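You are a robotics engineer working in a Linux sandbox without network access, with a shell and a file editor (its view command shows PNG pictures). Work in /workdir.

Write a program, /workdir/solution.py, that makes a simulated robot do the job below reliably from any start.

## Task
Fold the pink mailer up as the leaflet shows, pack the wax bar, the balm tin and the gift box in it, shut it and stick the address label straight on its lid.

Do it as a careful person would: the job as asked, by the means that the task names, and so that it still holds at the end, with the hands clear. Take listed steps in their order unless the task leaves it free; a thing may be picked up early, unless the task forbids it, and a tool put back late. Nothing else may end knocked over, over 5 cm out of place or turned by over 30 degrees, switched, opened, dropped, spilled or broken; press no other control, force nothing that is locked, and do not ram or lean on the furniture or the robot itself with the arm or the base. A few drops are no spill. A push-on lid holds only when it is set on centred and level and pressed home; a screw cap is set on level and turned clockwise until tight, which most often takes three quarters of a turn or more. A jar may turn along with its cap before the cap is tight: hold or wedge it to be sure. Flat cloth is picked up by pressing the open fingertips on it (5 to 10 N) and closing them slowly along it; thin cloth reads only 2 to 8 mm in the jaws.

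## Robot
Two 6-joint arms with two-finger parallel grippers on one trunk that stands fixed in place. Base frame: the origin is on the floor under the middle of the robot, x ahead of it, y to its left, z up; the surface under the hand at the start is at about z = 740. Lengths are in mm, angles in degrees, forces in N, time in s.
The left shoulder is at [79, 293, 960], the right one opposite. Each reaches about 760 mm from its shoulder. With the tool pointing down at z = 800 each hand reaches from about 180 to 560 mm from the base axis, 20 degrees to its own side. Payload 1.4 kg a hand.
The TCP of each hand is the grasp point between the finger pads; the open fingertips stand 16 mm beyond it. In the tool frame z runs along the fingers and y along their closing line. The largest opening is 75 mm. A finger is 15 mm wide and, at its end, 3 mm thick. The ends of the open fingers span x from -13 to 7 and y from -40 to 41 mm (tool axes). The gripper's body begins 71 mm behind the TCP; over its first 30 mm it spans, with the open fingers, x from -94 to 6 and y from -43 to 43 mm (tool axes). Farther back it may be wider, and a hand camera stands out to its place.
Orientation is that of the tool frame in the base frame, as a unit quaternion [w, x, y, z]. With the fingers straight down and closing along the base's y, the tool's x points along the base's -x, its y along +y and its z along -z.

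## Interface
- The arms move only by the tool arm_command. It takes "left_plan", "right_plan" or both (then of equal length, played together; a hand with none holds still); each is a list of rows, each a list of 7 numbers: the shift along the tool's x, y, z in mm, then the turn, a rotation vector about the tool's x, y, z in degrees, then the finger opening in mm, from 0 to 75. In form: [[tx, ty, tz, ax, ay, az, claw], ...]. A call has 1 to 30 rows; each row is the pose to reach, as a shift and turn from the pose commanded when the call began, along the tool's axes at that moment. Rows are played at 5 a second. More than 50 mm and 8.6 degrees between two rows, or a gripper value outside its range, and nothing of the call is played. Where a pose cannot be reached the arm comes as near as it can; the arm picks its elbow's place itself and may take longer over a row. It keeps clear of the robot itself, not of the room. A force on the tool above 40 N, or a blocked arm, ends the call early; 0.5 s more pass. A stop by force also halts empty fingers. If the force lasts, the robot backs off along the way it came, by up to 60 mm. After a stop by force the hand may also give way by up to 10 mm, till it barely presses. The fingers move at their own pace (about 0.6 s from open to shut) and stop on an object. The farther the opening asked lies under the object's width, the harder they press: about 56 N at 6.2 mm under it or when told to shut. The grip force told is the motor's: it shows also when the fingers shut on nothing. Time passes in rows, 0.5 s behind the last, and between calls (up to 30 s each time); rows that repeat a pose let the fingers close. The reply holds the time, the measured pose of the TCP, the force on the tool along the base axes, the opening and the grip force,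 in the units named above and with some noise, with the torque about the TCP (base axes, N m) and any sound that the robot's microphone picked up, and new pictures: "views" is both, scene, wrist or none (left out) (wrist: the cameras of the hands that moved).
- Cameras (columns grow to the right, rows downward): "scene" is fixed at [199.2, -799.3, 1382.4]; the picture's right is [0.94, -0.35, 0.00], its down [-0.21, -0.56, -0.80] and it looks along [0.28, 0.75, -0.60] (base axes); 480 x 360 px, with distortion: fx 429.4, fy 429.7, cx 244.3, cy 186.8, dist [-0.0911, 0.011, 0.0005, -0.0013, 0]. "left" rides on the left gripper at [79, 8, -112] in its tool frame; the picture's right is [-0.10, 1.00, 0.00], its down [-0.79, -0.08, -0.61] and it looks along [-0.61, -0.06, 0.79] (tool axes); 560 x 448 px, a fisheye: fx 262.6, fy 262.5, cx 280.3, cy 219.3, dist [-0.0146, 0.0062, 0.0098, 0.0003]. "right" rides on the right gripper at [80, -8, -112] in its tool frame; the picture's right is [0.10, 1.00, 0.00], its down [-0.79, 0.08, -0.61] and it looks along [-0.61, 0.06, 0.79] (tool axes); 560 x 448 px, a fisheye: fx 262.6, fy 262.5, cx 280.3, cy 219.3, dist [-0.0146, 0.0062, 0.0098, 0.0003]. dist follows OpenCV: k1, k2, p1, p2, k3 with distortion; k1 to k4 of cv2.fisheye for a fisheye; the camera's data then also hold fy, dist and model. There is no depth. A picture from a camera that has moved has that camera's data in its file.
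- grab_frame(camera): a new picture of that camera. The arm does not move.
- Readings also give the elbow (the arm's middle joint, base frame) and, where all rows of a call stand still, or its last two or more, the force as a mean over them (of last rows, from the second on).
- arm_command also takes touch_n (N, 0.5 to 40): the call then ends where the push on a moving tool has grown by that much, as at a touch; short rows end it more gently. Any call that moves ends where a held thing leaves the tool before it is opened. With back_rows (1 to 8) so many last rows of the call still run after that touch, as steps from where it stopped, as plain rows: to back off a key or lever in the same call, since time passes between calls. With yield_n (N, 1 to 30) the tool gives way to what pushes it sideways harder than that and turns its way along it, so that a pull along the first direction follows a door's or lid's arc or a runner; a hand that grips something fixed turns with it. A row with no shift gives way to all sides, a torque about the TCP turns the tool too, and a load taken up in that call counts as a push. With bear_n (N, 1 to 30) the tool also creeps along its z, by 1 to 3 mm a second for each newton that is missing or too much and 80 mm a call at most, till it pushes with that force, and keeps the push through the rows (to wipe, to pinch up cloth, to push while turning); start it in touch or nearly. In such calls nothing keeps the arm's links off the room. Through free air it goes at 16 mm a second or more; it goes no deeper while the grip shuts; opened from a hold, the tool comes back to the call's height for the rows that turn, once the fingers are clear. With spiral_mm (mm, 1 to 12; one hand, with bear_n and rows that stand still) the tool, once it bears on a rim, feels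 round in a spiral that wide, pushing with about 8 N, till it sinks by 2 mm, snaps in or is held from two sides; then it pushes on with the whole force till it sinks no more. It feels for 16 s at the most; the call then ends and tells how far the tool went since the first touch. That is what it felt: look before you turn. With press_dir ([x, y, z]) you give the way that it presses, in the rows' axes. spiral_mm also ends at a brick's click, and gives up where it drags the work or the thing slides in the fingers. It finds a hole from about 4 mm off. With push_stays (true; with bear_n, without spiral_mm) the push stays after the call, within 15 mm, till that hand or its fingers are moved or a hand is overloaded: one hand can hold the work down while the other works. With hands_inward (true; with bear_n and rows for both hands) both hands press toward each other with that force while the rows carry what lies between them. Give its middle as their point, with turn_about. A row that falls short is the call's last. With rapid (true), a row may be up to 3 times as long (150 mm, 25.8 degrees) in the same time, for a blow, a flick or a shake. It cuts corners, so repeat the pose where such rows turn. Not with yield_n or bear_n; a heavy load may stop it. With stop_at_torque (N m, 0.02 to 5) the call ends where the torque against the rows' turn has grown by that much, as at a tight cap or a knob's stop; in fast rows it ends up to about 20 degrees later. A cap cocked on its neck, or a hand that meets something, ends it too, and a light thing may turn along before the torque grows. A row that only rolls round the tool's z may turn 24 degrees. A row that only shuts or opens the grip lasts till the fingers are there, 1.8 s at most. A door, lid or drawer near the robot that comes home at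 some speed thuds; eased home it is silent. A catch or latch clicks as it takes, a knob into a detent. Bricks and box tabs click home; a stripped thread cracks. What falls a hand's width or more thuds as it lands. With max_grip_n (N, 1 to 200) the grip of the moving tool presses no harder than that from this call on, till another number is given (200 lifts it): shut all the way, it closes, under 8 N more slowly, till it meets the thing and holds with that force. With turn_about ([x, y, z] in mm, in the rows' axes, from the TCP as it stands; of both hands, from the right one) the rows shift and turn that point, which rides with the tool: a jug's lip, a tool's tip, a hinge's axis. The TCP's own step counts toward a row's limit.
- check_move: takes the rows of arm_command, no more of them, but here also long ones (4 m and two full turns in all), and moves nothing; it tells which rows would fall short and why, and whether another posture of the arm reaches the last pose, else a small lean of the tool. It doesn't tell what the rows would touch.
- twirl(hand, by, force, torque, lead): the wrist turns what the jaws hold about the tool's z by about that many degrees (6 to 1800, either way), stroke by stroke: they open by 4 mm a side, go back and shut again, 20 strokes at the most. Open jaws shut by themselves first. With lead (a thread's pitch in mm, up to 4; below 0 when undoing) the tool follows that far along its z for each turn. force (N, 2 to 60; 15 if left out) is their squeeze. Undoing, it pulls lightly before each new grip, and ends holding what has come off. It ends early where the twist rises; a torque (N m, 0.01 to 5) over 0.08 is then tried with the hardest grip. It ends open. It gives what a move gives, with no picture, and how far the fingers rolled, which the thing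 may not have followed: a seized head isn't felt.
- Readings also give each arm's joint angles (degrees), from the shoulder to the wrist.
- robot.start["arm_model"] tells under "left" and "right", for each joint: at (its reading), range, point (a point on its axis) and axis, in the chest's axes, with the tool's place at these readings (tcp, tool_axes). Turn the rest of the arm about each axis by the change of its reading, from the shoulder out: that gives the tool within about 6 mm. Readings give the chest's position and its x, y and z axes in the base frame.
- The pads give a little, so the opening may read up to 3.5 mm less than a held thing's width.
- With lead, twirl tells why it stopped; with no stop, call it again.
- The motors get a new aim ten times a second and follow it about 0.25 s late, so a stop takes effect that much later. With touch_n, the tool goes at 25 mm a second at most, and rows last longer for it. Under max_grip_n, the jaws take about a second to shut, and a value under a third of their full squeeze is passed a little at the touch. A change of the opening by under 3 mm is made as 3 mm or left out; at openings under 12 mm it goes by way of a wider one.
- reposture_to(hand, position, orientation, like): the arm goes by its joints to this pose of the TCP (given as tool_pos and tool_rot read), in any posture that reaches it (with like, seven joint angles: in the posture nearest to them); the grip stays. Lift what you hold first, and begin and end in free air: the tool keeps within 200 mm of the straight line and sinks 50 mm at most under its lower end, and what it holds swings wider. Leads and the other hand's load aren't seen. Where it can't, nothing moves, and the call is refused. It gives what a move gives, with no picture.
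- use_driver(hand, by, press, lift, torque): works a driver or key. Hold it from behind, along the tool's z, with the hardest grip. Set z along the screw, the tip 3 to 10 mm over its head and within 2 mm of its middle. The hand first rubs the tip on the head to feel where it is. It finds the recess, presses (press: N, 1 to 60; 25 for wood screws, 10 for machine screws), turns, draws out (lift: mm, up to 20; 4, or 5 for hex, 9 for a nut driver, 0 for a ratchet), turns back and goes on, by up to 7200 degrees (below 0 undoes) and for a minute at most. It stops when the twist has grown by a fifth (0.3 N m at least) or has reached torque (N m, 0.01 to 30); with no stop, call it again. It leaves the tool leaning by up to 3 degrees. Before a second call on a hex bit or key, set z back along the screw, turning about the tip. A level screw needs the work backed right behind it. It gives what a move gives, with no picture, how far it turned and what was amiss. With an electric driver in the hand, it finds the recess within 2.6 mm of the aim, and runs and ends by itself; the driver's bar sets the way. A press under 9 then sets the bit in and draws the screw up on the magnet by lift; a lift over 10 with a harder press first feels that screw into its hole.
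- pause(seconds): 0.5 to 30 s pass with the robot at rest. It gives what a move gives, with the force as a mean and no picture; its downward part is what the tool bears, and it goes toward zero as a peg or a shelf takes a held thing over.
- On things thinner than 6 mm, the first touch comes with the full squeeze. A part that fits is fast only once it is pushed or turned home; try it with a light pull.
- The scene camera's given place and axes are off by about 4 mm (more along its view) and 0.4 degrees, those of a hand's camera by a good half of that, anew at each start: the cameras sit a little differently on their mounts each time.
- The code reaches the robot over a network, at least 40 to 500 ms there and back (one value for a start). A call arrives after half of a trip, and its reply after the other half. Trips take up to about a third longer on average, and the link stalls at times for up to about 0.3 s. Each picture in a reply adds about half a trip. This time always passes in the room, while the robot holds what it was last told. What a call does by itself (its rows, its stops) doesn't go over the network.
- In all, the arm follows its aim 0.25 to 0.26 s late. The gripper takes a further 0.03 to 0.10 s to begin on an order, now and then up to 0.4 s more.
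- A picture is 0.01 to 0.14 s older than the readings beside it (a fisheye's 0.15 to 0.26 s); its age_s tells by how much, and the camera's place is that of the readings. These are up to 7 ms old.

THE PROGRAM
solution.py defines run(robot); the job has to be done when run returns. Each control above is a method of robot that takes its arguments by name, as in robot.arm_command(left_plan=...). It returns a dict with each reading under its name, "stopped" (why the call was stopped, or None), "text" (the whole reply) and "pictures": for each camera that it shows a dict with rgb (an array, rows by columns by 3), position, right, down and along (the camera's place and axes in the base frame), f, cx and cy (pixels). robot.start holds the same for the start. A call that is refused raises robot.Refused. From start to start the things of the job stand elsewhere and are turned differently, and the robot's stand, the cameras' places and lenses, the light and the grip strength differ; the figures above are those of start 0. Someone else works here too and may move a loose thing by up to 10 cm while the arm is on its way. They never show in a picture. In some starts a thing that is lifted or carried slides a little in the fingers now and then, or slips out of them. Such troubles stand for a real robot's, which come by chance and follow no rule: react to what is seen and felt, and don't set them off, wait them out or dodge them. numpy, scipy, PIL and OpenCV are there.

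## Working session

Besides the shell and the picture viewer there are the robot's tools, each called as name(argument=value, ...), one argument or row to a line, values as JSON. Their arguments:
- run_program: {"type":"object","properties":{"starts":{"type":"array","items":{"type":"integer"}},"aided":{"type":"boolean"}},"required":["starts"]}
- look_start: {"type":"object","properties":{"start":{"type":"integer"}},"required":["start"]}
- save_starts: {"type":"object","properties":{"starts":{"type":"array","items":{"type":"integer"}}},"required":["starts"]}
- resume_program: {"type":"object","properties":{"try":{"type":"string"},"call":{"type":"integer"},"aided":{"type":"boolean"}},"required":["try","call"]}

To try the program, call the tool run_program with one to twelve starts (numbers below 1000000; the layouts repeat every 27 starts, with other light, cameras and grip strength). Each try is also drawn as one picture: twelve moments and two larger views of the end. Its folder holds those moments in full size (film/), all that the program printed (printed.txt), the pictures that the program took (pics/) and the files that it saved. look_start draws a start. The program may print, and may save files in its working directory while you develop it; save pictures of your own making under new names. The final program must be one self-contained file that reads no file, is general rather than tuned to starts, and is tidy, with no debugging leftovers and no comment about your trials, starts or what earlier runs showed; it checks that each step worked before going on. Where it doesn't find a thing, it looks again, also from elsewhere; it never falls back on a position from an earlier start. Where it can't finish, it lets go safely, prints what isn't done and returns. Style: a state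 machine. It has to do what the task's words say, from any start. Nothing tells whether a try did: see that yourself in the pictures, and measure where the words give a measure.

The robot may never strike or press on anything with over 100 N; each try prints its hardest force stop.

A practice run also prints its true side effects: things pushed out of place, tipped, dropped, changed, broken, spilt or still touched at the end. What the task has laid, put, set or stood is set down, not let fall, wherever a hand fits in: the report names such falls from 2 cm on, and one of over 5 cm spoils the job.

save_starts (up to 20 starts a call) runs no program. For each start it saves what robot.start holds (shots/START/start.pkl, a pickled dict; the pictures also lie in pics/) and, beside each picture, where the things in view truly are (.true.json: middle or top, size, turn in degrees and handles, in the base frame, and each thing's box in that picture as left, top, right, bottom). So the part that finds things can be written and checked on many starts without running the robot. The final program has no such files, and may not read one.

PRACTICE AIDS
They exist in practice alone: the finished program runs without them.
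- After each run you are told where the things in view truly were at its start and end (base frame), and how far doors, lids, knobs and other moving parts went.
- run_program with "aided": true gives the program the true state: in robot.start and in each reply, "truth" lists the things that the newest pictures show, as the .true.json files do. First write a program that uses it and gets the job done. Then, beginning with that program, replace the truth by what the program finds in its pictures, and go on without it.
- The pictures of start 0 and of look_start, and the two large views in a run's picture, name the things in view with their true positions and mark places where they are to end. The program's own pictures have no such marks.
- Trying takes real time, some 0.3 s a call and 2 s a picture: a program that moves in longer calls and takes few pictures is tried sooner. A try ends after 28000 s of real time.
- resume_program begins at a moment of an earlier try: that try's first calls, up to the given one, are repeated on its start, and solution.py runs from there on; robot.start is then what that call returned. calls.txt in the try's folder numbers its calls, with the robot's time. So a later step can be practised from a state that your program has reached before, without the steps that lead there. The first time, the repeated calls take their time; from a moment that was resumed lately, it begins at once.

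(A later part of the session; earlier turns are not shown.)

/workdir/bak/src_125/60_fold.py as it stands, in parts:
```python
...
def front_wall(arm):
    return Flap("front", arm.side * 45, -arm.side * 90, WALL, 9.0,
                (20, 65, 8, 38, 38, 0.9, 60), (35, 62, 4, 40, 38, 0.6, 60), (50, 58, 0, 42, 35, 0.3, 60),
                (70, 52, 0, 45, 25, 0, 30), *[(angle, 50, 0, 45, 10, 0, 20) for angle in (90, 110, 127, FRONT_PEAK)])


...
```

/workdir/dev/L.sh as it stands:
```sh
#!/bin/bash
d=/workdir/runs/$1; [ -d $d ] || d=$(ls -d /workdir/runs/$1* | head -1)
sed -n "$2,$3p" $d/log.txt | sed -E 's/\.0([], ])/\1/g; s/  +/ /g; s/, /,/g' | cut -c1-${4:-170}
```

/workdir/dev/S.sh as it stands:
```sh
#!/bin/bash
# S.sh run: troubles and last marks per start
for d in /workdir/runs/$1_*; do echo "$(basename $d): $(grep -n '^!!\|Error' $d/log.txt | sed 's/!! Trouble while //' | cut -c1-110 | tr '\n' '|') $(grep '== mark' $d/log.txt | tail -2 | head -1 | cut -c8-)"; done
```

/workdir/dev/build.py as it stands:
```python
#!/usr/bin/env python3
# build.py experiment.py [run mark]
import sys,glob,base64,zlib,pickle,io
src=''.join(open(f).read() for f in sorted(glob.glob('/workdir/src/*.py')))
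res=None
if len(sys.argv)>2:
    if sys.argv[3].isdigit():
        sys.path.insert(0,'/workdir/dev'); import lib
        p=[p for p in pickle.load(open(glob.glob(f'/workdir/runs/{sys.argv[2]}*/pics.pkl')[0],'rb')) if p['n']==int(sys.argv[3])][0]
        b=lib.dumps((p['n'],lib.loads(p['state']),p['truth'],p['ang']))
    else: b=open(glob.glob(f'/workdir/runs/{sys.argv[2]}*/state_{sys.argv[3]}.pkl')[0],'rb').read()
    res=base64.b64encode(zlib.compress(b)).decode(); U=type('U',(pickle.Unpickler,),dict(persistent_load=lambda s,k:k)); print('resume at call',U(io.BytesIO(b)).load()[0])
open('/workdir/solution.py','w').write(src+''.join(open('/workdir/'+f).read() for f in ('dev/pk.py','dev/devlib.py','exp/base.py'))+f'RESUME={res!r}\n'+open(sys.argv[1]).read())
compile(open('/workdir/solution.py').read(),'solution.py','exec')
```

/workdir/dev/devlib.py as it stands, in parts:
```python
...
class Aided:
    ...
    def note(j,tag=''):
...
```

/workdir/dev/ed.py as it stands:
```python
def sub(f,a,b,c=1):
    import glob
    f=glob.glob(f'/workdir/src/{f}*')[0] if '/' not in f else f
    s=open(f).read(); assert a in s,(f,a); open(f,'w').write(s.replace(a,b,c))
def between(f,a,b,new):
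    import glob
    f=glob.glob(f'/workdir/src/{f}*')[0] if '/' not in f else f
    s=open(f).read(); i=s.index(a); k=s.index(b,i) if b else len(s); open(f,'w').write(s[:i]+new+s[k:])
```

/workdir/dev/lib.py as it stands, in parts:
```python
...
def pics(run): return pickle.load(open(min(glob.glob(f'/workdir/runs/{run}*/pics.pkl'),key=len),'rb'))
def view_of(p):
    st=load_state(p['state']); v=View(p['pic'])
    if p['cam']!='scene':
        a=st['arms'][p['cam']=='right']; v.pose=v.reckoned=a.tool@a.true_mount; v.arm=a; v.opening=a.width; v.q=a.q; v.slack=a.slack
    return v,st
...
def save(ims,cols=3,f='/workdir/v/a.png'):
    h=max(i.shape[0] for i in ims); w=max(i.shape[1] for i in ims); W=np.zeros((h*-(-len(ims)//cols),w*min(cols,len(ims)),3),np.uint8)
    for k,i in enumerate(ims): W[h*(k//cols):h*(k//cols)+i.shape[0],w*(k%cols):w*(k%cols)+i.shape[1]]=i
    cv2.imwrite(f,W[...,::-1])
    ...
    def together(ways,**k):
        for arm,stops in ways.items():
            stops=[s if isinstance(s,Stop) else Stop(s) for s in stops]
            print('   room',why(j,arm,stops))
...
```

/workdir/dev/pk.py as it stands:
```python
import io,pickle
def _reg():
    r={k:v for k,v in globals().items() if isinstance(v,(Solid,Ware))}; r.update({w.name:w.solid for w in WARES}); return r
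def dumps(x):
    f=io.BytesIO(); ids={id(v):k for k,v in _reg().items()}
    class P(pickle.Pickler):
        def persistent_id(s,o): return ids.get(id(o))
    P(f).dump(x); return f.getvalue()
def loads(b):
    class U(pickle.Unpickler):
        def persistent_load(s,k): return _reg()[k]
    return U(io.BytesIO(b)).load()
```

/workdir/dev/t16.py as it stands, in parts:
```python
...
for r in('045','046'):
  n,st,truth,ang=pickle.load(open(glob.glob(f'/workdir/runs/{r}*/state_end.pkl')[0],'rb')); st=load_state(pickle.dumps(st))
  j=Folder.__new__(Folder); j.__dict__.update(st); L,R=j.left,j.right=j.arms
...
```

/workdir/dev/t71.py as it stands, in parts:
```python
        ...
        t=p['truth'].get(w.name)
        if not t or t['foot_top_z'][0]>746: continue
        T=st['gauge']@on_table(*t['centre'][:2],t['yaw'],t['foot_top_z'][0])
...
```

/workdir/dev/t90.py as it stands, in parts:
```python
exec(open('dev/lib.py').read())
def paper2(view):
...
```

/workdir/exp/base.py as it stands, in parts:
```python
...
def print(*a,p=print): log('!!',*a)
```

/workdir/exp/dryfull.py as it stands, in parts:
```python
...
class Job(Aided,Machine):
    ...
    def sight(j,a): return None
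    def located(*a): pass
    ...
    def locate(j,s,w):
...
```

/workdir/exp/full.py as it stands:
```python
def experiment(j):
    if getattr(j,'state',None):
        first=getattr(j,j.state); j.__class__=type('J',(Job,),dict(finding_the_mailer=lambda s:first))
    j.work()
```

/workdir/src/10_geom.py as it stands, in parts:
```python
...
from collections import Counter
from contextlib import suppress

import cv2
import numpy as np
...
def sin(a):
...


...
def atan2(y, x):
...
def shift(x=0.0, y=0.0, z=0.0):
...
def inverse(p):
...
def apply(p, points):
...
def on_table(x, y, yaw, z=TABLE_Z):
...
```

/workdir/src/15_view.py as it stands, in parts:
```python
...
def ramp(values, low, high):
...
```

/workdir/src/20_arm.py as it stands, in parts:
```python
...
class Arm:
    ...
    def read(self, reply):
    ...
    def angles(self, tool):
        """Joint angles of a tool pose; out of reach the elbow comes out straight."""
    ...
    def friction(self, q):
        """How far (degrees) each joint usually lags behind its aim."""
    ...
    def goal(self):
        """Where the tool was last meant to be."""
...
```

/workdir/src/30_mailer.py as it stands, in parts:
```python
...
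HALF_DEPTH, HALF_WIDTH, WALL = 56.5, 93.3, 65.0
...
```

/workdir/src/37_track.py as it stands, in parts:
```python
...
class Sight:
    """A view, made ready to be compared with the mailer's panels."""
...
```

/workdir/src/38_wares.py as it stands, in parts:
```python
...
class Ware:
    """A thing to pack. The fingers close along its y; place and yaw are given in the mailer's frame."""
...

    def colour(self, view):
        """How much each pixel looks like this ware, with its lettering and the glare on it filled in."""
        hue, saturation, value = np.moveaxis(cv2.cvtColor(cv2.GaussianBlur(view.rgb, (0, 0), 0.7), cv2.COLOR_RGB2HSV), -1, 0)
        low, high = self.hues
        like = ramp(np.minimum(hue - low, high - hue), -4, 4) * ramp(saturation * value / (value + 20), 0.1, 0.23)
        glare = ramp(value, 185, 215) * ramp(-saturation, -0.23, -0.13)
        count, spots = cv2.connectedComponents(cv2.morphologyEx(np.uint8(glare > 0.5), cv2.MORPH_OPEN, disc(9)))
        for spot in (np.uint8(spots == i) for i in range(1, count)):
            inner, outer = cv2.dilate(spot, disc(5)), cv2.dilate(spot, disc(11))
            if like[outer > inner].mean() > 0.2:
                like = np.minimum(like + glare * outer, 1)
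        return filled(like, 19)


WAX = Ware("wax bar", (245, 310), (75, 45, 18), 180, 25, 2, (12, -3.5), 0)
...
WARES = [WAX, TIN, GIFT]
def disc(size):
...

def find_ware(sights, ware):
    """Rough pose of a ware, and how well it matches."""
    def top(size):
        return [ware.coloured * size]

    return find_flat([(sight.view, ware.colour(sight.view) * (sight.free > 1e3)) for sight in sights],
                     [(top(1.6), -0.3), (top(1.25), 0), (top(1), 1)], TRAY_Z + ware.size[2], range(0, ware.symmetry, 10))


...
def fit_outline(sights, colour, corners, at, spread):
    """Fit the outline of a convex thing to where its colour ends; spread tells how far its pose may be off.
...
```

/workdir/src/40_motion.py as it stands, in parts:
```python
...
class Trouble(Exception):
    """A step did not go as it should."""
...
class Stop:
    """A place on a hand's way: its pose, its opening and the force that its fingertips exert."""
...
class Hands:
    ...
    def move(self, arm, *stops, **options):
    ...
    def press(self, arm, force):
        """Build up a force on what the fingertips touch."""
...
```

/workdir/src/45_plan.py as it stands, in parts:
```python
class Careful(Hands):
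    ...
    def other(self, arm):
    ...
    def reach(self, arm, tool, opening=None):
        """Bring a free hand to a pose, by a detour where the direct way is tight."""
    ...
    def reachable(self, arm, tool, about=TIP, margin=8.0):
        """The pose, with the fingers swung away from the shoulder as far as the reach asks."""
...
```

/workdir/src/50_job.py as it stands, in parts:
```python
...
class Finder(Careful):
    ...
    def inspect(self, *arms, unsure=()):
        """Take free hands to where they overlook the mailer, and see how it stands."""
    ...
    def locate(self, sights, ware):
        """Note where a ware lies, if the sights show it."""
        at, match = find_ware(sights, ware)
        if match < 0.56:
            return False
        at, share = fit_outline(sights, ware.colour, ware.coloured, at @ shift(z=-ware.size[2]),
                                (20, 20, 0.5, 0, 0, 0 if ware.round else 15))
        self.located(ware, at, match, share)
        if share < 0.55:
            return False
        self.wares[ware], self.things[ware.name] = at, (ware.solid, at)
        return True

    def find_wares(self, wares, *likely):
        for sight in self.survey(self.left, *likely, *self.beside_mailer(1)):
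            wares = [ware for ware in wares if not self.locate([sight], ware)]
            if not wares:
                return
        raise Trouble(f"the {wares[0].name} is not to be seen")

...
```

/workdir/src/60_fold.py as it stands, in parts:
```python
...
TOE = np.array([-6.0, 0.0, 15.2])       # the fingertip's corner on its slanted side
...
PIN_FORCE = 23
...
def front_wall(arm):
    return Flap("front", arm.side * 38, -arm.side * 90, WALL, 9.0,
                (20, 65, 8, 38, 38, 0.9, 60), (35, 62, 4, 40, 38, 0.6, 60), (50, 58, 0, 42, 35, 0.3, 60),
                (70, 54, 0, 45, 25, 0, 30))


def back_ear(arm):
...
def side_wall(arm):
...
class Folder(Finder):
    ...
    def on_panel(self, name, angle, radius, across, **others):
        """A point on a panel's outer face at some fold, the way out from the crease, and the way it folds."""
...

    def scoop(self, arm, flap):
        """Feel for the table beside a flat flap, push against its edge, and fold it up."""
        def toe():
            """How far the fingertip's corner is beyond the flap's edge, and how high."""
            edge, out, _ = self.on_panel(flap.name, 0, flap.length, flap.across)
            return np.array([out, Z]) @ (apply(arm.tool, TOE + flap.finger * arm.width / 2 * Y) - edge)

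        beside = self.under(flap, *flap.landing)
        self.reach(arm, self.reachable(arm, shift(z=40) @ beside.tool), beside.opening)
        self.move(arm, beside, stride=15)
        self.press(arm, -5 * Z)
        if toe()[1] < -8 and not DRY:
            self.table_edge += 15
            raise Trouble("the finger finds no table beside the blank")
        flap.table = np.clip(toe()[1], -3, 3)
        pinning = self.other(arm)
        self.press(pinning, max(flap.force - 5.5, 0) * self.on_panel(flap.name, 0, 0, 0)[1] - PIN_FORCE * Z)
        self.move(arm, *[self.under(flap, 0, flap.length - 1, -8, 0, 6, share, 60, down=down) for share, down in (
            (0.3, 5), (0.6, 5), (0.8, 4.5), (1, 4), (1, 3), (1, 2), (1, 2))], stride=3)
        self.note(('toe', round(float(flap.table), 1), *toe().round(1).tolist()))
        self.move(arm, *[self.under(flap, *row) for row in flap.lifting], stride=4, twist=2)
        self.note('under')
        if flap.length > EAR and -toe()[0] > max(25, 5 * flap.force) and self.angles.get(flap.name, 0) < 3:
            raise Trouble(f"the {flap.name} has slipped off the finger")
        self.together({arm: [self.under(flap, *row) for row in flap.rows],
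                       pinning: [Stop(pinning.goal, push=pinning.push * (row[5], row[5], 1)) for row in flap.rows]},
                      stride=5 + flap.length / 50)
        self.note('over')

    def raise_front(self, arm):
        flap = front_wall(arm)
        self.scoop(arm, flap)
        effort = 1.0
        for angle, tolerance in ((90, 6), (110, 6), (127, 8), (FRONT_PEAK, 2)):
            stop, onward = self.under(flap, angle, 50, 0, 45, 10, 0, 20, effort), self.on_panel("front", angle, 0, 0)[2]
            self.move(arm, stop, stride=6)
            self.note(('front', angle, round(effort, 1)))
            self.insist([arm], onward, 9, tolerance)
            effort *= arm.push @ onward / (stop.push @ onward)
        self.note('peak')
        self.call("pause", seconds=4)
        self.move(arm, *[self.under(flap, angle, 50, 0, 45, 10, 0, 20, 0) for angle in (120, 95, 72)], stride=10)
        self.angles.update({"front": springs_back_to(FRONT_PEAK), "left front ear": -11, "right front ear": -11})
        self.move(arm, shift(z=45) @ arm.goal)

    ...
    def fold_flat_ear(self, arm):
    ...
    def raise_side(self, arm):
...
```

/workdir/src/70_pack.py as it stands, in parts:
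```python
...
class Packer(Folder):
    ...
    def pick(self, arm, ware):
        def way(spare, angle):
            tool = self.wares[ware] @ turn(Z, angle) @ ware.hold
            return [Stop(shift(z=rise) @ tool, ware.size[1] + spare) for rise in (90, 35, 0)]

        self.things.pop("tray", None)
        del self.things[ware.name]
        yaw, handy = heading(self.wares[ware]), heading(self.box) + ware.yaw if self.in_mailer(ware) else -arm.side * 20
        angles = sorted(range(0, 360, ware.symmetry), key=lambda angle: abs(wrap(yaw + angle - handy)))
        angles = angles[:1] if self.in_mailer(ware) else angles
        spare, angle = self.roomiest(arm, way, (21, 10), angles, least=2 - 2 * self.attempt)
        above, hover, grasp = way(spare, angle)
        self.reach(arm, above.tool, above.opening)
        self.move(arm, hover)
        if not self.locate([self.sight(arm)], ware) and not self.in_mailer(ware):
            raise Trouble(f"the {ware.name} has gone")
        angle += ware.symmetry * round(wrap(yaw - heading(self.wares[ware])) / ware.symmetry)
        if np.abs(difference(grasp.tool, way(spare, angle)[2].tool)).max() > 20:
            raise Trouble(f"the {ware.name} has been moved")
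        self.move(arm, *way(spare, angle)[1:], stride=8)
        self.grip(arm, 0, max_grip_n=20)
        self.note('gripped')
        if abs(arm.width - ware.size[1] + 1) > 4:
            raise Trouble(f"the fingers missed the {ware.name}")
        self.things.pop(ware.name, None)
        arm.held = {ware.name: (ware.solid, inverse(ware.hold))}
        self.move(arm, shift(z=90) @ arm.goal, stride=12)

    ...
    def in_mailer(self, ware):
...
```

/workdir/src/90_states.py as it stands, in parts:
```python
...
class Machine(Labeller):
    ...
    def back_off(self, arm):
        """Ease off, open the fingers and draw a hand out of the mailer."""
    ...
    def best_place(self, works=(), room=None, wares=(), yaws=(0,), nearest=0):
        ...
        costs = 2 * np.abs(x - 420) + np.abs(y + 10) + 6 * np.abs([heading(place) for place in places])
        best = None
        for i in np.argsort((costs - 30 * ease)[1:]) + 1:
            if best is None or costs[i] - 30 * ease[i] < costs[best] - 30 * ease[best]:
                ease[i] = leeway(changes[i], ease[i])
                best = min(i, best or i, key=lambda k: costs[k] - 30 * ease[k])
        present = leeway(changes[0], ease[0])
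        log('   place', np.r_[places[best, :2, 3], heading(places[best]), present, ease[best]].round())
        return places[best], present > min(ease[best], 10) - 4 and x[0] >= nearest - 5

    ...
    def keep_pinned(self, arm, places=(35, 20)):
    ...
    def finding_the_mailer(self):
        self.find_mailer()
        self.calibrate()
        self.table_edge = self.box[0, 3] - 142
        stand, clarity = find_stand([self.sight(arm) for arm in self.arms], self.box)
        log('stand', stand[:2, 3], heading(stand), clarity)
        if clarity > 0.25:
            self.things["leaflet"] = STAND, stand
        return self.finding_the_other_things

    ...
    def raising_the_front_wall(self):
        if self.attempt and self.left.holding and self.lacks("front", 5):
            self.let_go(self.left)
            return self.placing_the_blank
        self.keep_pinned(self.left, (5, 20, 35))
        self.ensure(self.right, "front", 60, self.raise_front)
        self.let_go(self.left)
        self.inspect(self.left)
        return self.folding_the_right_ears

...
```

```bash
cd /workdir && sed -i "s#open(glob.glob(f'/workdir/runs/{sys.argv\[2\]}\*/state_{sys.argv\[3\]}.pkl')\[0\]#open(min(glob.glob(f'/workdir/runs/{sys.argv[2]}*/state_{sys.argv[3]}.pkl'),key=len)#" dev/build.py; cat > /tmp/e.py <<'EOF'
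exec(open('dev/ed.py').read())
sub('60','arm.side * 38,','arm.side * 45,')
sub('90','self.keep_pinned(self.left, (5, 20, 35))','self.keep_pinned(self.left, ((22, 35, 10, 35)[self.attempt], 35))')
sub('90','min(ease[best], 10) - 4','min(ease[best], 14) - 4')
between('60','    def scoop(self','    def raise_front','''    def scoop(self, arm, flap):
        """Fold a flap up from the table."""
        if flap.length * sin(self.angles.get(flap.name, 0)) > 8:
            return self.slip_under(arm, flap)
        pinning = self.other(arm)
        self.lift_edge(arm, flap)
        self.together({arm: [self.under(flap, *row) for row in flap.rows],
                       pinning: [Stop(pinning.goal, push=pinning.push * (row[5], row[5], 1)) for row in flap.rows]},
                      stride=5 + flap.length / 50)
        self.note('over')

    def lift_edge(self, arm, flap):
        """Feel for the table beside a flat flap, push against its edge, and lift it by friction."""
        def toe():
            """How far the fingertip's corner is beyond the flap's edge, and how high."""
            edge, out, _ = self.on_panel(flap.name, 0, flap.length, flap.across)
            return np.array([out, Z]) @ (apply(arm.tool, TOE + flap.finger * arm.width / 2 * Y) - edge)

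        beside = self.under(flap, *flap.landing)
        self.reach(arm, self.reachable(arm, shift(z=40) @ beside.tool), beside.opening)
        self.move(arm, beside, stride=15)
        self.press(arm, -5 * Z)
        if toe()[1] < -8 and not DRY:
            self.table_edge += 15
            raise Trouble("the finger finds no table beside the blank")
        flap.table = np.clip(toe()[1], -3, 3)
        self.press(self.other(arm), max(flap.force - 5.5, 0) * self.on_panel(flap.name, 0, 0, 0)[1] - PIN_FORCE * Z)
        self.move(arm, *[self.under(flap, 0, flap.length - 1, -8, 0, 6, share, 60, down=down) for share, down in (
            (0.3, 5), (0.6, 5), (0.8, 4.5), (1, 4), (1, 3), (1, 2), (1, 2))], stride=3)
        self.note(('toe', round(float(flap.table), 1), *toe().round(1).tolist()))
        if not -20 < toe()[0] < 7.5:
            raise Trouble(f"the finger does not bear on the {flap.name}")
        self.move(arm, *[self.under(flap, *row) for row in flap.lifting], stride=4, twist=2)
        self.note('under')
        if -toe()[0] > (25 if flap.length > WALL else 45):
            raise Trouble(f"the {flap.name} has slipped off the finger")

    def slip_under(self, arm, flap):
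        """Fold up a flap whose edge stands off the table already."""
        raised, low, inside = self.angles[flap.name], atan2(1.5, flap.length), flap.length - 9
        beside, under = [self.under(flap, low, radius, 8, 35, 42, 0, 60, 0) for radius in (flap.length + 12, inside)]
        self.reach(arm, self.reachable(arm, shift(z=40) @ beside.tool), beside.opening)
        self.move(arm, beside, under, *[self.under(flap, angle, min(radius, inside), *attitude, 0.3 * share, opening, angle > raised)
                                        for angle, radius, *attitude, share, opening in flap.rows], stride=6)
        self.note('over')

''')
between('38','''        like = ramp(np.minimum''','''        glare = ''','''        within, vivid = np.minimum(hue - low, high - hue), ramp(saturation * value / (value + 20), 0.1, 0.23)
        like, tinted = ramp(within, -4, 4) * vivid, ramp(within, -30, -22) * vivid
        patches = cv2.connectedComponents(np.uint8(tinted > 0.5))[1]
        mostly = np.bincount(patches.ravel(), like.ravel()) > 0.35 * np.bincount(patches.ravel())
        like = np.maximum(like, tinted * cv2.dilate(np.uint8(mostly[patches]), disc(3)))
''')
sub('38','with its lettering and the glare on it filled in','with lettering, glare and tinted light on it filled in')
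sub('70','''        self.move(arm, hover)
        if not self.locate([self.sight(arm)], ware) and not self.in_mailer(ware):
            raise Trouble(f"the {ware.name} has gone")
''','''        for viewpoint in (hover.tool, above.tool, above.tool @ shift(y=40), above.tool @ shift(y=-40)):
            self.move(arm, viewpoint)
            if self.locate([self.sight(arm)], ware) or self.in_mailer(ware):
                break
        else:
            raise Trouble(f"the {ware.name} has gone")
''')
EOF
python3 /tmp/e.py; cat > dev/t91.py <<'EOF'
exec(open('dev/lib.py').read())
import multiprocessing as mp
new=Ware.colour
s=open('bak/src_125/38_wares.py').read(); import textwrap; ns=dict(globals()); exec(textwrap.dedent(s[s.index('    def colour'):s.index('WAX = ')]),ns); old=ns['colour']
def one(run):
  R=[]
  for p in pics(run):
    if p['cam']!='left' or not p['state']: continue
    v,st=view_of(p)
    if not (st.get('state') in('packing','finding_the_other_things')): continue
    G=st.get('gauge',np.eye(4))
    for w in WARES:
        t=p['truth'].get(w.name)
        if not t or t['foot_top_z'][0]>746: continue
        T=G@on_table(*t['centre'][:2],t['yaw'],t['foot_top_z'][0])
        c=apply(inverse(v.pose),T[:3,3])
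        if np.linalg.norm(c)>380 or c[2]<0.8*np.linalg.norm(c): continue
        out=[]
        for f in (old(w,v),new(w,v)):
            Ware.colour=lambda s,v,f=f:f
            s=Sight(v,[]); at,m=find_ware([s],w)
            at,sh=fit_outline([s],w.colour,w.coloured,at@shift(z=-w.size[2]),(20,20,.5,0,0,0 if w.round else 15))
            out+=[m,sh,np.linalg.norm((at-T)[:2,3])]
        R.append((run,p['n'],w.name[:4],np.abs(apply(inverse(st['box']),T[:3,3]))[:2].max()<90,out))
  return R
runs=[d[5:] for r in sys.argv[1:] for d in sorted(glob.glob(f'runs/{r}*'))]
with mp.get_context('fork').Pool(2) as P: R=sum(P.map(one,runs),[])
for n in('wax ','balm','gift'):
  for inb in(0,1):
    a=np.array([r[4] for r in R if r[2]==n and r[3]==inb]); o=[]
    for k in(0,3):
        ok=(a[:,k]>.56)&(a[:,k+1]>.55); o+=[f'ok {ok.sum()}/{len(a)} med {np.median(a[ok,k+2]):.1f} >8: {(a[ok,k+2]>8).sum()} >20: {(a[ok,k+2]>20).sum()} |']
    print(n,inb,*o)
np.set_printoptions(precision=2)
for r in R:
    o=r[4]
    if o[0]>.56 and o[1]>.55 and (o[3]<.56 or o[4]<.55 or o[5]>o[2]+3): print(*r[:4],np.array(o))
EOF
time python3 dev/t91.py 130 125
```

```text
wax  0 ok 54/57 med 4.6 >8: 5 >20: 0 | ok 51/57 med 4.2 >8: 0 >20: 0 |
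wax  1 ok 80/120 med 3.1 >8: 7 >20: 1 | ok 75/120 med 2.8 >8: 8 >20: 0 |
balm 0 ok 69/69 med 2.8 >8: 0 >20: 0 | ok 67/69 med 2.9 >8: 0 >20: 0 |
balm 1 ok 36/43 med 1.8 >8: 0 >20: 0 | ok 36/43 med 1.7 >8: 0 >20: 0 |
gift 0 ok 86/97 med 4.5 >8: 5 >20: 0 | ok 88/97 med 4.1 >8: 3 >20: 0 |
gift 1 ok 18/18 med 6.3 >8: 2 >20: 0 | ok 18/18 med 5.5 >8: 0 >20: 0 |
130_start206 376 balm False [  0.88   1.     1.58   0.93   0.35 180.62]
130_start206 395 balm False [  0.87   1.     2.17   0.93   0.33 165.98]
125_start133 335 wax  False [0.98 0.64 3.19 0.98 0.53 3.61]
125_start150 371 gift False [0.96 0.65 3.85 0.96 0.53 3.53]
125_start150 379 wax  True [0.93 0.77 3.14 0.97 0.5  5.09]
125_start150 381 wax  True [0.93 0.77 3.13 0.97 0.54 5.73]
125_start154 398 wax  False [0.98 0.66 3.02 0.98 0.5  3.23]
125_start154 417 wax  True [0.99 1.   2.19 1.   0.49 1.57]
125_start154 433 wax  True [0.97 1.   1.71 1.   0.49 2.98]
125_start154 456 wax  True [0.98 0.96 3.66 1.   0.54 4.74]
125_start154 461 wax  True [0.98 1.   2.63 1.   0.54 3.68]
125_start154 476 wax  True [1.   0.8  3.17 1.   0.46 5.22]
125_start154 478 wax  True [0.99 0.8  3.13 1.   0.47 4.16]
125_start23 340 wax  False [0.99 0.97 2.09 0.99 0.5  1.61]
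real	0m33.733s
user	0m57.468s
sys	0m1.496s
```

```bash
cd /workdir && sed -n 1,22p src/10_geom.py; sed -n 64,110p src/70_pack.py; cat > /tmp/e.py <<'EOF'
exec(open('dev/ed.py').read())
sub('38','def colour(self, view):','def colour(self, view, tint=0):')
sub('38','''with lettering, glare and tinted light on it filled in."""''','''with its lettering and the glare on it filled in.

        Patches that are mostly of its hue count whole, up to the tint (degrees of hue) that a lamp may add.
        """''')
sub('38','ramp(within, -30, -22)','ramp(within + tint, -4, 4)')
sub('38','def find_ware(sights, ware):','def find_ware(sights, ware, colour):')
sub('38','ware.colour(sight.view) * (sight.free','colour(sight.view) * (sight.free')
between('50','''        at, match = find_ware(sights, ware)''','''    def find_wares''','''        for colour in (ware.colour, partial(ware.colour, tint=26)):
            at, match = find_ware(sights, ware, colour)
            if match < 0.56:
                continue
            at, share = fit_outline(sights, colour, ware.coloured, at @ shift(z=-ware.size[2]),
                                    (20, 20, 0.5, 0, 0, 0 if ware.round else 15))
            self.located(ware, at, match, share)
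            if share > 0.55:
                self.wares[ware], self.things[ware.name] = at, (ware.solid, at)
                return True
        return False

''')
sub('10','from contextlib import suppress\n','from contextlib import suppress\nfrom functools import partial\n')
EOF
python3 /tmp/e.py; grep -n "find_ware(" src/*; cat > /tmp/t.py <<'EOF'
exec(open('/workdir/dev/lib.py').read())
for p in pics('130_start206'):
    if p['n']>345 and p['cam']=='left':
        v,st=view_of(p); s=Sight(v,[]); o=[]
        for c in (WAX.colour,partial(WAX.colour,tint=26)):
            at,m=find_ware([s],WAX,c); at,sh=fit_outline([s],c,WAX.coloured,at@shift(z=-18),(20,20,.5,0,0,15)); o+=[round(m,2),round(sh,2),at[:2,3].round()]
        if m>.4: print(p['n'],*o)
EOF
python3 /tmp/t.py
```

```text
import itertools
import re
from collections import Counter
from contextlib import suppress

import cv2
import numpy as np
from scipy.ndimage import map_coordinates
from scipy.optimize import least_squares
from scipy.spatial import ConvexHull, cKDTree
from scipy.spatial.transform import Rotation

# ---------------------------------------------------------------- geometry
# Lengths are in mm and angles in degrees; a pose is a 4 x 4 matrix.

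X, Y, Z = np.eye(3)
TABLE_Z = 740.0


def unit(v):
    v = np.asarray(v, float)
    return v / (np.linalg.norm(v, axis=-1, keepdims=True) + 1e-12)
    def over_place(self, ware, held, rise=0.0, aside=0.0):
        """The pose of a hand that holds a ware over its place, or so much nearer to the wall beside it."""
        x, y = ware.place
        return self.box @ on_table(x, y + aside * round(y / 50), ware.yaw, CARD + rise) @ inverse(held)

    def put(self, arm, ware):
        """Lower a ware along the side wall, clear of its neighbour, then close up to that."""
        def tool(*where):
            return self.over_place(ware, arm.held[ware.name][1], *where)

        self.reach(arm, tool(90))
        self.track()
        self.check_load(arm, ware)
        self.move(arm, tool(80), tool(50), stride=12)
        for aside in (7.5, 12):
            self.move(arm, tool(28, aside), stride=6)
            self.move(arm, tool(5, aside), stride=4)
            self.note('lowered')
            if arm.tool[2, 3] < arm.goal[2, 3] + 6:
                break
        else:
            self.move(arm, tool(50), tool(90), stride=12)
            raise Trouble(f"the {ware.name} does not get down to the floor")
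        self.move(arm, tool(3), Stop(tool(0), push=-2 * Z), stride=3)
        self.note('down')
        self.wares[ware] = arm.tool @ arm.held.pop(ware.name)[1]
        self.grip(arm, ware.size[1] + 4)
        self.move(arm, shift(z=20) @ arm.goal, shift(z=85) @ arm.goal, stride=8)

    def in_mailer(self, ware):
        return (np.abs(difference(self.box, self.wares[ware])[:2]) < (HALF_DEPTH, HALF_WIDTH)).all()

    def count_contents(self, arm):
        """Look into the mailer, and note which wares lie in it clear of the lid's flaps."""
        self.reach(arm, self.reachable(arm, self.hand((0, arm.side * 22, 115), -arm.side * 90, -3)), 75)
        sight, self.packed = self.sight(arm), set()
        for ware in WARES:
            if self.locate([sight], ware) and self.in_mailer(ware):
                del self.things[ware.name]
                if apply(inverse(self.box) @ self.wares[ware], ware.coloured)[:, 0].min() > -47:
                    self.packed.add(ware)
src/38_wares.py:70:def find_ware(sights, ware, colour):
src/50_job.py:114:            at, match = find_ware(sights, ware, colour)
349 0.86 0.69 [543. 371.] 0.95 1.0 [539. 371.]
373 0.88 0.7 [542. 370.] 0.93 1.0 [537. 370.]
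392 0.87 0.7 [542. 370.] 0.94 1.0 [537. 371.]
```

```bash
cd /workdir && sed -n '/^def find_flat/,/^def /p' src/*.py | head -36; cat > /tmp/t.py <<'EOF'
exec(open('/workdir/dev/lib.py').read())
from PIL import Image
p=[p for p in pics('130_start206') if p['n']==352][0]
v,st=view_of(p); s=Sight(v,[]); ims=[v.rgb[85:215,215:355]]
for t in (0,26,35):
    c=partial(WAX.colour,tint=t); at,m=find_ware([s],WAX,c); print(m,at[:2,3]); ims.append(np.repeat(c(v)[85:215,215:355,None]*255,3,2))
Image.fromarray(np.uint8(np.hstack(ims))).resize((840,195)).save('v/a.png')
EOF
python3 /tmp/t.py
```

```text
def find_flat(votes, layers, z, yaws, cell=4.0):
    """Where a flat pattern matches the votes of some pictures best, and how well.

    votes holds pairs of a view and an image; layers holds pairs of outlines and their value.
    """
    half = int(max(np.linalg.norm(np.vstack(outlines)[:, :2], axis=1).max() for outlines, _ in layers) / cell) + 1
    xs, ys = [np.arange(low - half * cell, high + half * cell, cell) for low, high in ((170, 760), (-620, 620))]
    grid = np.stack([*np.meshgrid(xs, ys, indexing="ij"), np.full((len(xs), len(ys)), z)], -1)
    plan = np.clip(sum(sample(image, view.project(grid), 0) for view, image in votes), -1, 1).astype(np.float32)
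    matches = []
    for yaw in yaws:
        shape = np.zeros((2 * half + 1, 2 * half + 1), np.float32)
        for outlines, value in layers:
            for outline in outlines:
                cv2.fillPoly(shape, [np.round(apply(turn(Z, yaw), outline)[:, 1::-1] / cell + half).astype(np.int32)], value)
        _, score, _, (j, i) = cv2.minMaxLoc(cv2.matchTemplate(plan, shape, cv2.TM_CCORR))
        matches.append((on_table(xs[i + half], ys[j + half], yaw, z), score / shape[shape > 0].sum()))
    return max(matches, key=lambda match: match[1])


def settle(residuals, start, mean, spread, scale, rounds=3):
0.28986987 [518. 372.]
0.28986987 [518. 372.]
0.28986987 [518. 372.]
```

View /workdir/v/a.png

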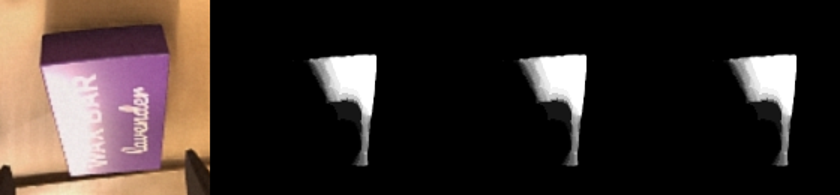

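```bash
cd /workdir && python3 - <<'EOF'
exec(open('dev/ed.py').read())
sub('38','mostly = np.bincount(patches.ravel(), like.ravel()) > 0.35 *','partly = np.bincount(patches.ravel(), like.ravel()) > 0.12 *'); sub('38','mostly[patches]','partly[patches]'); sub('38','are mostly of its hue','are partly of its hue')
EOF
python3 /tmp/t.py; python3 dev/build.py exp/full.py 130_start21 'folding_the_left_ears+'
```

```text
0.28986987 [518. 372.]
0.9828332 [534. 368.]
0.98316073 [534. 368.]
resume at call 169
```

resume_program(
  try="130_start21",
  call=169,
  aided=true,
)

```text
start 21: the program ran to its end; ended at 1298 s after 393 calls; force stops 1, the hardest at 40 N; side effects: none; picture: runs/131_start21/film.png
truly, at the start (base frame, mm): pink mailer middle [406.0, -129.0, 741.0], turned -68.0 degrees; wax bar middle [484.0, 183.0, 753.0], turned -118.0 degrees; pink mailer inside top [410.0, -127.0, 743.0], turned -68.0 degrees; balm tin middle [405.0, 221.0, 753.0], turned -107.0 degrees; gift box middle [563.0, 145.0, 753.0], turned -111.0 degrees; address label middle [448.0, -442.0, 815.0], turned -113.0 degrees; pink mailer front wall middle [324.0, -162.0, 741.0], turned to 0.0 degrees (shut 90.0, open 0.0); pink mailer left front ear middle [281.0, -56.0, 741.0], turned to -0.0 degrees (shut 90.0, open 0.0); pink mailer left outer wall middle [358.0, -12.0, 741.0], turned to -0.0 degrees (shut 90.0, open 0.0); pink mailer left wall top middle [344.0, 21.0, 741.0], turned to 0.0 degrees (shut 90.0, open 0.0); pink mailer right front ear middle [369.0, -268.0, 741.0], turned to -0.0 degrees (shut 90.0, open 0.0); pink mailer left inner wall middle [331.0, 54.0, 741.0], turned to 0.0 degrees (shut 90.0, open 0.0); pink mailer back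 wall middle [488.0, -95.0, 741.0], turned to -0.0 degrees (shut 90.0, open 0.0); pink mailer left back ear middle [443.0, 11.0, 741.0], turned to 0.0 degrees (shut 90.0, open 0.0); pink mailer right outer wall middle [454.0, -245.0, 741.0], turned to -0.0 degrees (shut 90.0, open 0.0); pink mailer right wall top middle [468.0, -278.0, 741.0], turned to 0.0 degrees (shut 90.0, open 0.0)
truly, at the end (base frame, mm): address label middle [426.0, -53.0, 806.0], turned -91.0 degrees; pink mailer right wall top middle [418.0, -120.0, 807.0], turned to 88.9 degrees (shut 90.0, open 0.0); pink mailer left wall top middle [418.0, 60.0, 807.0], turned to 90.1 degrees (shut 90.0, open 0.0); pink mailer right lid wing middle [419.0, -112.0, 780.0], turned to 89.1 degrees (shut 90.0, open 0.0); pink mailer right outer wall middle [418.0, -123.0, 774.0], turned to 89.6 degrees (shut 90.0, open 0.0); pink mailer left lid wing middle [419.0, 52.0, 780.0], turned to 89.1 degrees (shut 90.0, open 0.0); pink mailer left outer wall middle [418.0, 64.0, 774.0], turned to 89.6 degrees (shut 90.0, open 0.0); pink mailer right inner wall middle [418.0, -116.0, 775.0], turned to 90.5 degrees (shut 90.0, open 0.0); pink mailer left inner wall middle [418.0, 56.0, 775.0], turned to 89.3 degrees (shut 90.0, open 0.0); pink mailer lid middle [418.0, -30.0, 804.0], turned to 91.3 degrees (shut 90.0, open 0.0); order tray middle [484.0, 183.0, 744.0], turned -115.0 degrees; pink mailer front wall middle [361.0, -30.0, 774.0], turned to 89.3 degrees (shut 90.0, open 0.0); label feeder middle [483.0, -457.0, 777.0], turned -113.0 degrees; mailer leaflet middle [820.0, -158.0, 873.0], turned -78.0 degrees
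truly, parts that move: pink mailer front wall turns from 90 (shut) to 0 (open) degrees: 0 at the start, 0 to 149.1 on the way, 89.3 at the end; pink mailer left front ear turns from 90 (shut) to 0 (open) degrees: -0 at the start, -35.8 to 147.9 on the way, 89.5 at the end; pink mailer left outer wall turns from 90 (shut) to 0 (open) degrees: -0 at the start, -0 to 94.7 on the way, 89.6 at the end; pink mailer left wall top turns from 90 (shut) to 0 (open) degrees: 0 at the start, 0 to 98.5 on the way, 90.1 at the end; pink mailer right front ear turns from 90 (shut) to 0 (open) degrees: -0 at the start, -35.8 to 145.2 on the way, 89.5 at the end; pink mailer left inner wall turns from 90 (shut) to 0 (open) degrees: 0 at the start, 0 to 109.3 on the way, 89.3 at the end; pink mailer back wall turns from 90 (shut) to 0 (open) degrees: -0 at the start, -0 to 91.2 on the way, 91.1 at the end; pink mailer left back ear turns from 90 (shut) to 0 (open) degrees: 0 at the start, 0 to 142.5 on the way, 89.5 at the end
```

```bash
cd /workdir && r=$(ls runs | tail -1); dev/S.sh ${r:0:3}; dev/L.sh $r 1 12 160; grep "at label" runs/$r/log.txt | cut -c1-120
```

```text
131_start21: 9:folding the left ears: the arm was stopped: stopped in row 12 (left hand): the force on the tool passed its |  None 562 t 1297.8
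== mark folding_the_left_ears 169 t 374.6
 place [ 390. -106. 0. 6. 18.]
[175] carried [387,-109,742] 0 0 front=70.7 LFE=86 RFE=85 RBE=72 | l (-26,151,173) (-1,1,-2) F(1,-1,0) w75 r (-73,-31,42) (-2,-1,0) F(-3,-2,7) w3
[181] seen (390,-107,0) [0.3 0.5 0. ] sh0.99 front=70/70 LFE=90/86 LBE=9/11 RFE=85/85 RBE=73/72
 pin (35,90,35) []
[186] seen (390,-107,0) [-0. 0.2 -0. ] sh0.99 
 ! 188 stopped in row 12 (left hand): the force on the tool passed its limit at 40 N (the readings are from after the stop); the commanded pose is now the measu

!! Trouble while folding the left ears: the arm was stopped: stopped in row 12 (left hand): the force on the tool passed its limit at 40 N (the readings are fro
[197] seen (389,-107,0) [-0. 0.5 -0.2] sh0.99 LFE=92/86
== mark folding_the_left_ears+ 197 t 426.5
 place [ 390. -106. 0. 18. 18.]
    at label (27,-411,75) 0 1.0 [ 2.1  1.6  0.2 -0.1] 0
    at label (23,-410,75) 0 0.94 [-2.6  2.5  0.5  0. ] 0
    at label (16,-21,117) [ 5.6 -0.8 -0.1 -0.2  0.3 -0.8] 0.88 [ 0.2 -1.4  2.1 -0.4] 42
    at label (9,-24,67) [ 5.  -2.3  1.2 -0.  -0.  -0.9] 1.0 [-0.5 -1.7  0.7 -0.1] 2
```

```bash
cd /workdir && dev/L.sh 131 13 17 160; python3 - <<'EOF'
exec(open('dev/ed.py').read())
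between('60','    def scoop(self','    def lift_edge','''    def scoop(self, arm, flap):
        """Fold a flap up from the table; where it stands ajar, the finger joins its way there."""
        raised, pinning = self.angles.get(flap.name, 0), self.other(arm)
        if flap.length * sin(raised) < 8:
            self.lift_edge(arm, flap)
            rows = flap.rows
        else:
            rows = [(*row[:5], 0.7 * row[5], row[6], row[0] > raised)
                    for row in (flap.lifting[-1], *flap.rows) if row[0] > 0.7 * raised - 5]
            beside = self.under(flap, rows[0][0], flap.length + 12, *rows[0][2:5], 0, rows[0][6], 0)
            self.reach(arm, self.reachable(arm, shift(z=20) @ beside.tool), beside.opening)
            self.move(arm, beside)
        self.together({arm: [self.under(flap, *row) for row in rows],
                       pinning: [Stop(pinning.goal, push=pinning.push * (row[5], row[5], 1)) for row in rows]},
                      stride=5 + flap.length / 50)
        self.note('over')

''')
between('60','    def slip_under','    def raise_front','')
EOF
cat > exp/x.py <<'EOF'
def experiment(j):
    j.attempt=1; a=j.left
    for peak in (55,):
        f=back_ear(a); f.rows=[r for r in f.rows if r[0]<=75]
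        j.angles[f.name]=11; j.scoop(a,f); j.move(a,a.goal@shift(z=-45)); j.inspect(a,unsure=[f.name])
    j.fold_flat_ear(a); j.inspect(a,unsure=[f.name])
    f=side_wall(a); f.rows=f.rows[:4]; j.scoop(a,f); j.back_off(a); j.inspect(a,unsure=[f.name])
    j.raise_side(a); j.inspect(a,unsure=[f.name])
EOF
python3 dev/build.py exp/x.py 131_start21 'folding_the_left_ears+'
```

```text
[200] over [389,-109,741] 0 0 front=70.3 LBE=142 | l (78,51,28) (1,-4,1) F(-2,4,1) w20 r (48,-33,5) (-3,1,-2) F(-1,0,28) w60
[205] seen (389,-108,0) [-0.4 -0.4 -0. ] sh0.99 LBE=73/72
== mark raising_the_left_side 205 t 449.1
 place [ 410. -130. 0. 14. 18.]
[210] ('toe',0,1,0.9) | l (-13,200,4) (-3,2,0) F(1,4,0) w59
resume at call 197
```

resume_program(
  try="131_start21",
  call=197,
  aided=true,
)

```text
start 21: the program ran to its end; ended at 521 s after 38 calls; force stops 1, the hardest at 40 N; side effects: order box is still touched; order box back is still touched; picture: runs/132_start21/film.png
truly, at the start (base frame, mm): pink mailer middle [406.0, -129.0, 741.0], turned -68.0 degrees; wax bar middle [484.0, 183.0, 753.0], turned -118.0 degrees; pink mailer inside top [410.0, -127.0, 743.0], turned -68.0 degrees; balm tin middle [405.0, 221.0, 753.0], turned -107.0 degrees; gift box middle [563.0, 145.0, 753.0], turned -111.0 degrees; address label middle [448.0, -442.0, 815.0], turned -113.0 degrees; pink mailer front wall middle [324.0, -162.0, 741.0], turned to 0.0 degrees (shut 90.0, open 0.0); pink mailer left front ear middle [281.0, -56.0, 741.0], turned to -0.0 degrees (shut 90.0, open 0.0); pink mailer left outer wall middle [358.0, -12.0, 741.0], turned to -0.0 degrees (shut 90.0, open 0.0); pink mailer left wall top middle [344.0, 21.0, 741.0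], turned to 0.0 degrees (shut 90.0, open 0.0); pink mailer right front ear middle [369.0, -268.0, 741.0], turned to -0.0 degrees (shut 90.0, open 0.0); pink mailer left inner wall middle [331.0, 54.0, 741.0], turned to 0.0 degrees (shut 90.0, open 0.0); pink mailer back wall middle [488.0, -95.0, 741.0], turned to -0.0 degrees (shut 90.0, open 0.0); pink mailer left back ear middle [443.0, 11.0, 741.0], turned to 0.0 degrees (shut 90.0, open 0.0); pink mailer right outer wall middle [454.0, -245.0, 741.0], turned to -0.0 degrees (shut 90.0, open 0.0); pink mailer right wall top middle [468.0, -278.0, 741.0], turned to 0.0 degrees (shut 90.0, open 0.0)
truly, at the end (base frame, mm): pink mailer middle [389.0, -109.0, 741.0], turned -90.0 degrees; wax bar middle [484.0, 183.0, 753.0], turned -118.0 degrees; pink mailer inside top [393.0, -109.0, 743.0], turned -90.0 degrees; gift box middle [563.0, 145.0, 753.0], turned -111.0 degrees; address label middle [448.0, -442.0, 815.0], turned -113.0 degrees; pink mailer back wall middle [479.0, -109.0, 741.0], turned to -0.0 degrees (shut 90.0, open 0.0); pink mailer right back ear middle [478.0, -206.0, 765.0], turned to 72.5 degrees (shut 90.0, open 0.0); pink mailer right outer wall middle [390.0, -235.0, 742.0], turned to 0.1 degrees (shut 90.0, open 0.0); pink mailer right front ear middle [347.0, -202.0, 779.0], turned to 84.6 degrees (shut 90.0, open 0.0); pink mailer left inner wall middle [388.0, 53.0, 819.0], turned to 1.4 degrees (shut 90.0, open 0.0); pink mailer front wall middle [322.0, -110.0, 772.0], turned to 70.6 degrees (shut 90.0, open 0.0); pink mailer right wall top middle [391.0, -271.0, 742.0], turned to 0.1 degrees (shut 90.0, open 0.0); pink mailer lid middle [566.0, -108.0, 742.0], turned to 0.2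 degrees (shut 90.0, open 0.0); pink mailer left wall top middle [389.0, 30.0, 792.0], turned to 1.3 degrees (shut 90.0, open 0.0); pink mailer right lid wing middle [567.0, -214.0, 742.0], turned to 0.1 degrees (shut 90.0, open 0.0); pink mailer left back ear middle [476.0, -12.0, 766.0], turned to 73.1 degrees (shut 90.0, open 0.0)
truly, parts that move: pink mailer front wall turns from 90 (shut) to 0 (open) degrees: 0 at the start, 0 to 70.7 on the way, 70.6 at the end; pink mailer left front ear turns from 90 (shut) to 0 (open) degrees: -0 at the start, -0 to 107.1 on the way, 107.1 at the end; pink mailer left outer wall turns from 90 (shut) to 0 (open) degrees: -0 at the start, -0 to 95.8 on the way, 47.1 at the end; pink mailer left wall top turns from 90 (shut) to 0 (open) degrees: 0 at the start, 0 to 7.4 on the way, 1.3 at the end; pink mailer right front ear turns from 90 (shut) to 0 (open) degrees: -0 at the start, -0 to 84.6 on the way, 84.6 at the end; pink mailer left inner wall turns from 90 (shut) to 0 (open) degrees: 0 at the start, 0 to 6.3 on the way, 1.4 at the end; pink mailer back wall turns from 90 (shut) to 0 (open) degrees: -0 at the start, -0 to -0 on the way, -0 at the end; pink mailer left back ear turns from 90 (shut) to 0 (open) degrees: 0 at the start, 0 to 143.2 on the way, 73.1 at the end
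```

```bash
cd /workdir && r=$(ls runs | tail -1); dev/L.sh $r 1 22 160
```

```text
[200] over [389,-109,741] 0 0 front=70.3 LFE=86 LBE=90 RFE=85 RBE=72 | l (84,77,49) (7,-9,9) F(-1,2,0) w30 r (48,-34,5) (-4,1,-2) F(-2,-1,28) w60
[204] seen (389,-108,0) [-0.1 0.2 -0. ] sh0.99 front=70/70 LFE=92/86 LBE=47/46 RFE=85/85 RBE=74/72
[207] over LBE=143 | l (78,51,28) (1,-5,1) F(-1,2,2) w20
[212] seen (389,-108,0) [-0.5 -0.5 0. ] sh0.99 LBE=73/73
[217] ('toe',-0.2,0.9,0.6) | l (-10,198,3) (0,1,1) F(0,5,0) w62
[219] under LO=5 LT=5 LI=4 | l (4,195,28) (5,-5,6) F(1,3,-2) w59
[220] over LO=38 LT=7 | l (-3,158,90) (2,0,4) F(-1,1,-2) w49
[227] seen (389,-109,0) [-0.7 -1.2 -0.2] sh0.99 LFE=92/86 LO=14
[231] over LFE=107 LO=96 | l (-4,63,119) (1,0,1) F(-1,3,1) w60
[235] seen (389,-108,0) [-0.2 -0.1 -0.3] sh0.99 LO=48
== mark end 235 t 520.9
real 134.3 cpu 9.54 pics 8
```

```bash
cd /workdir && python3 dev/build.py exp/full.py; cp -r src bak/src_133
```

```text
(no output)
```

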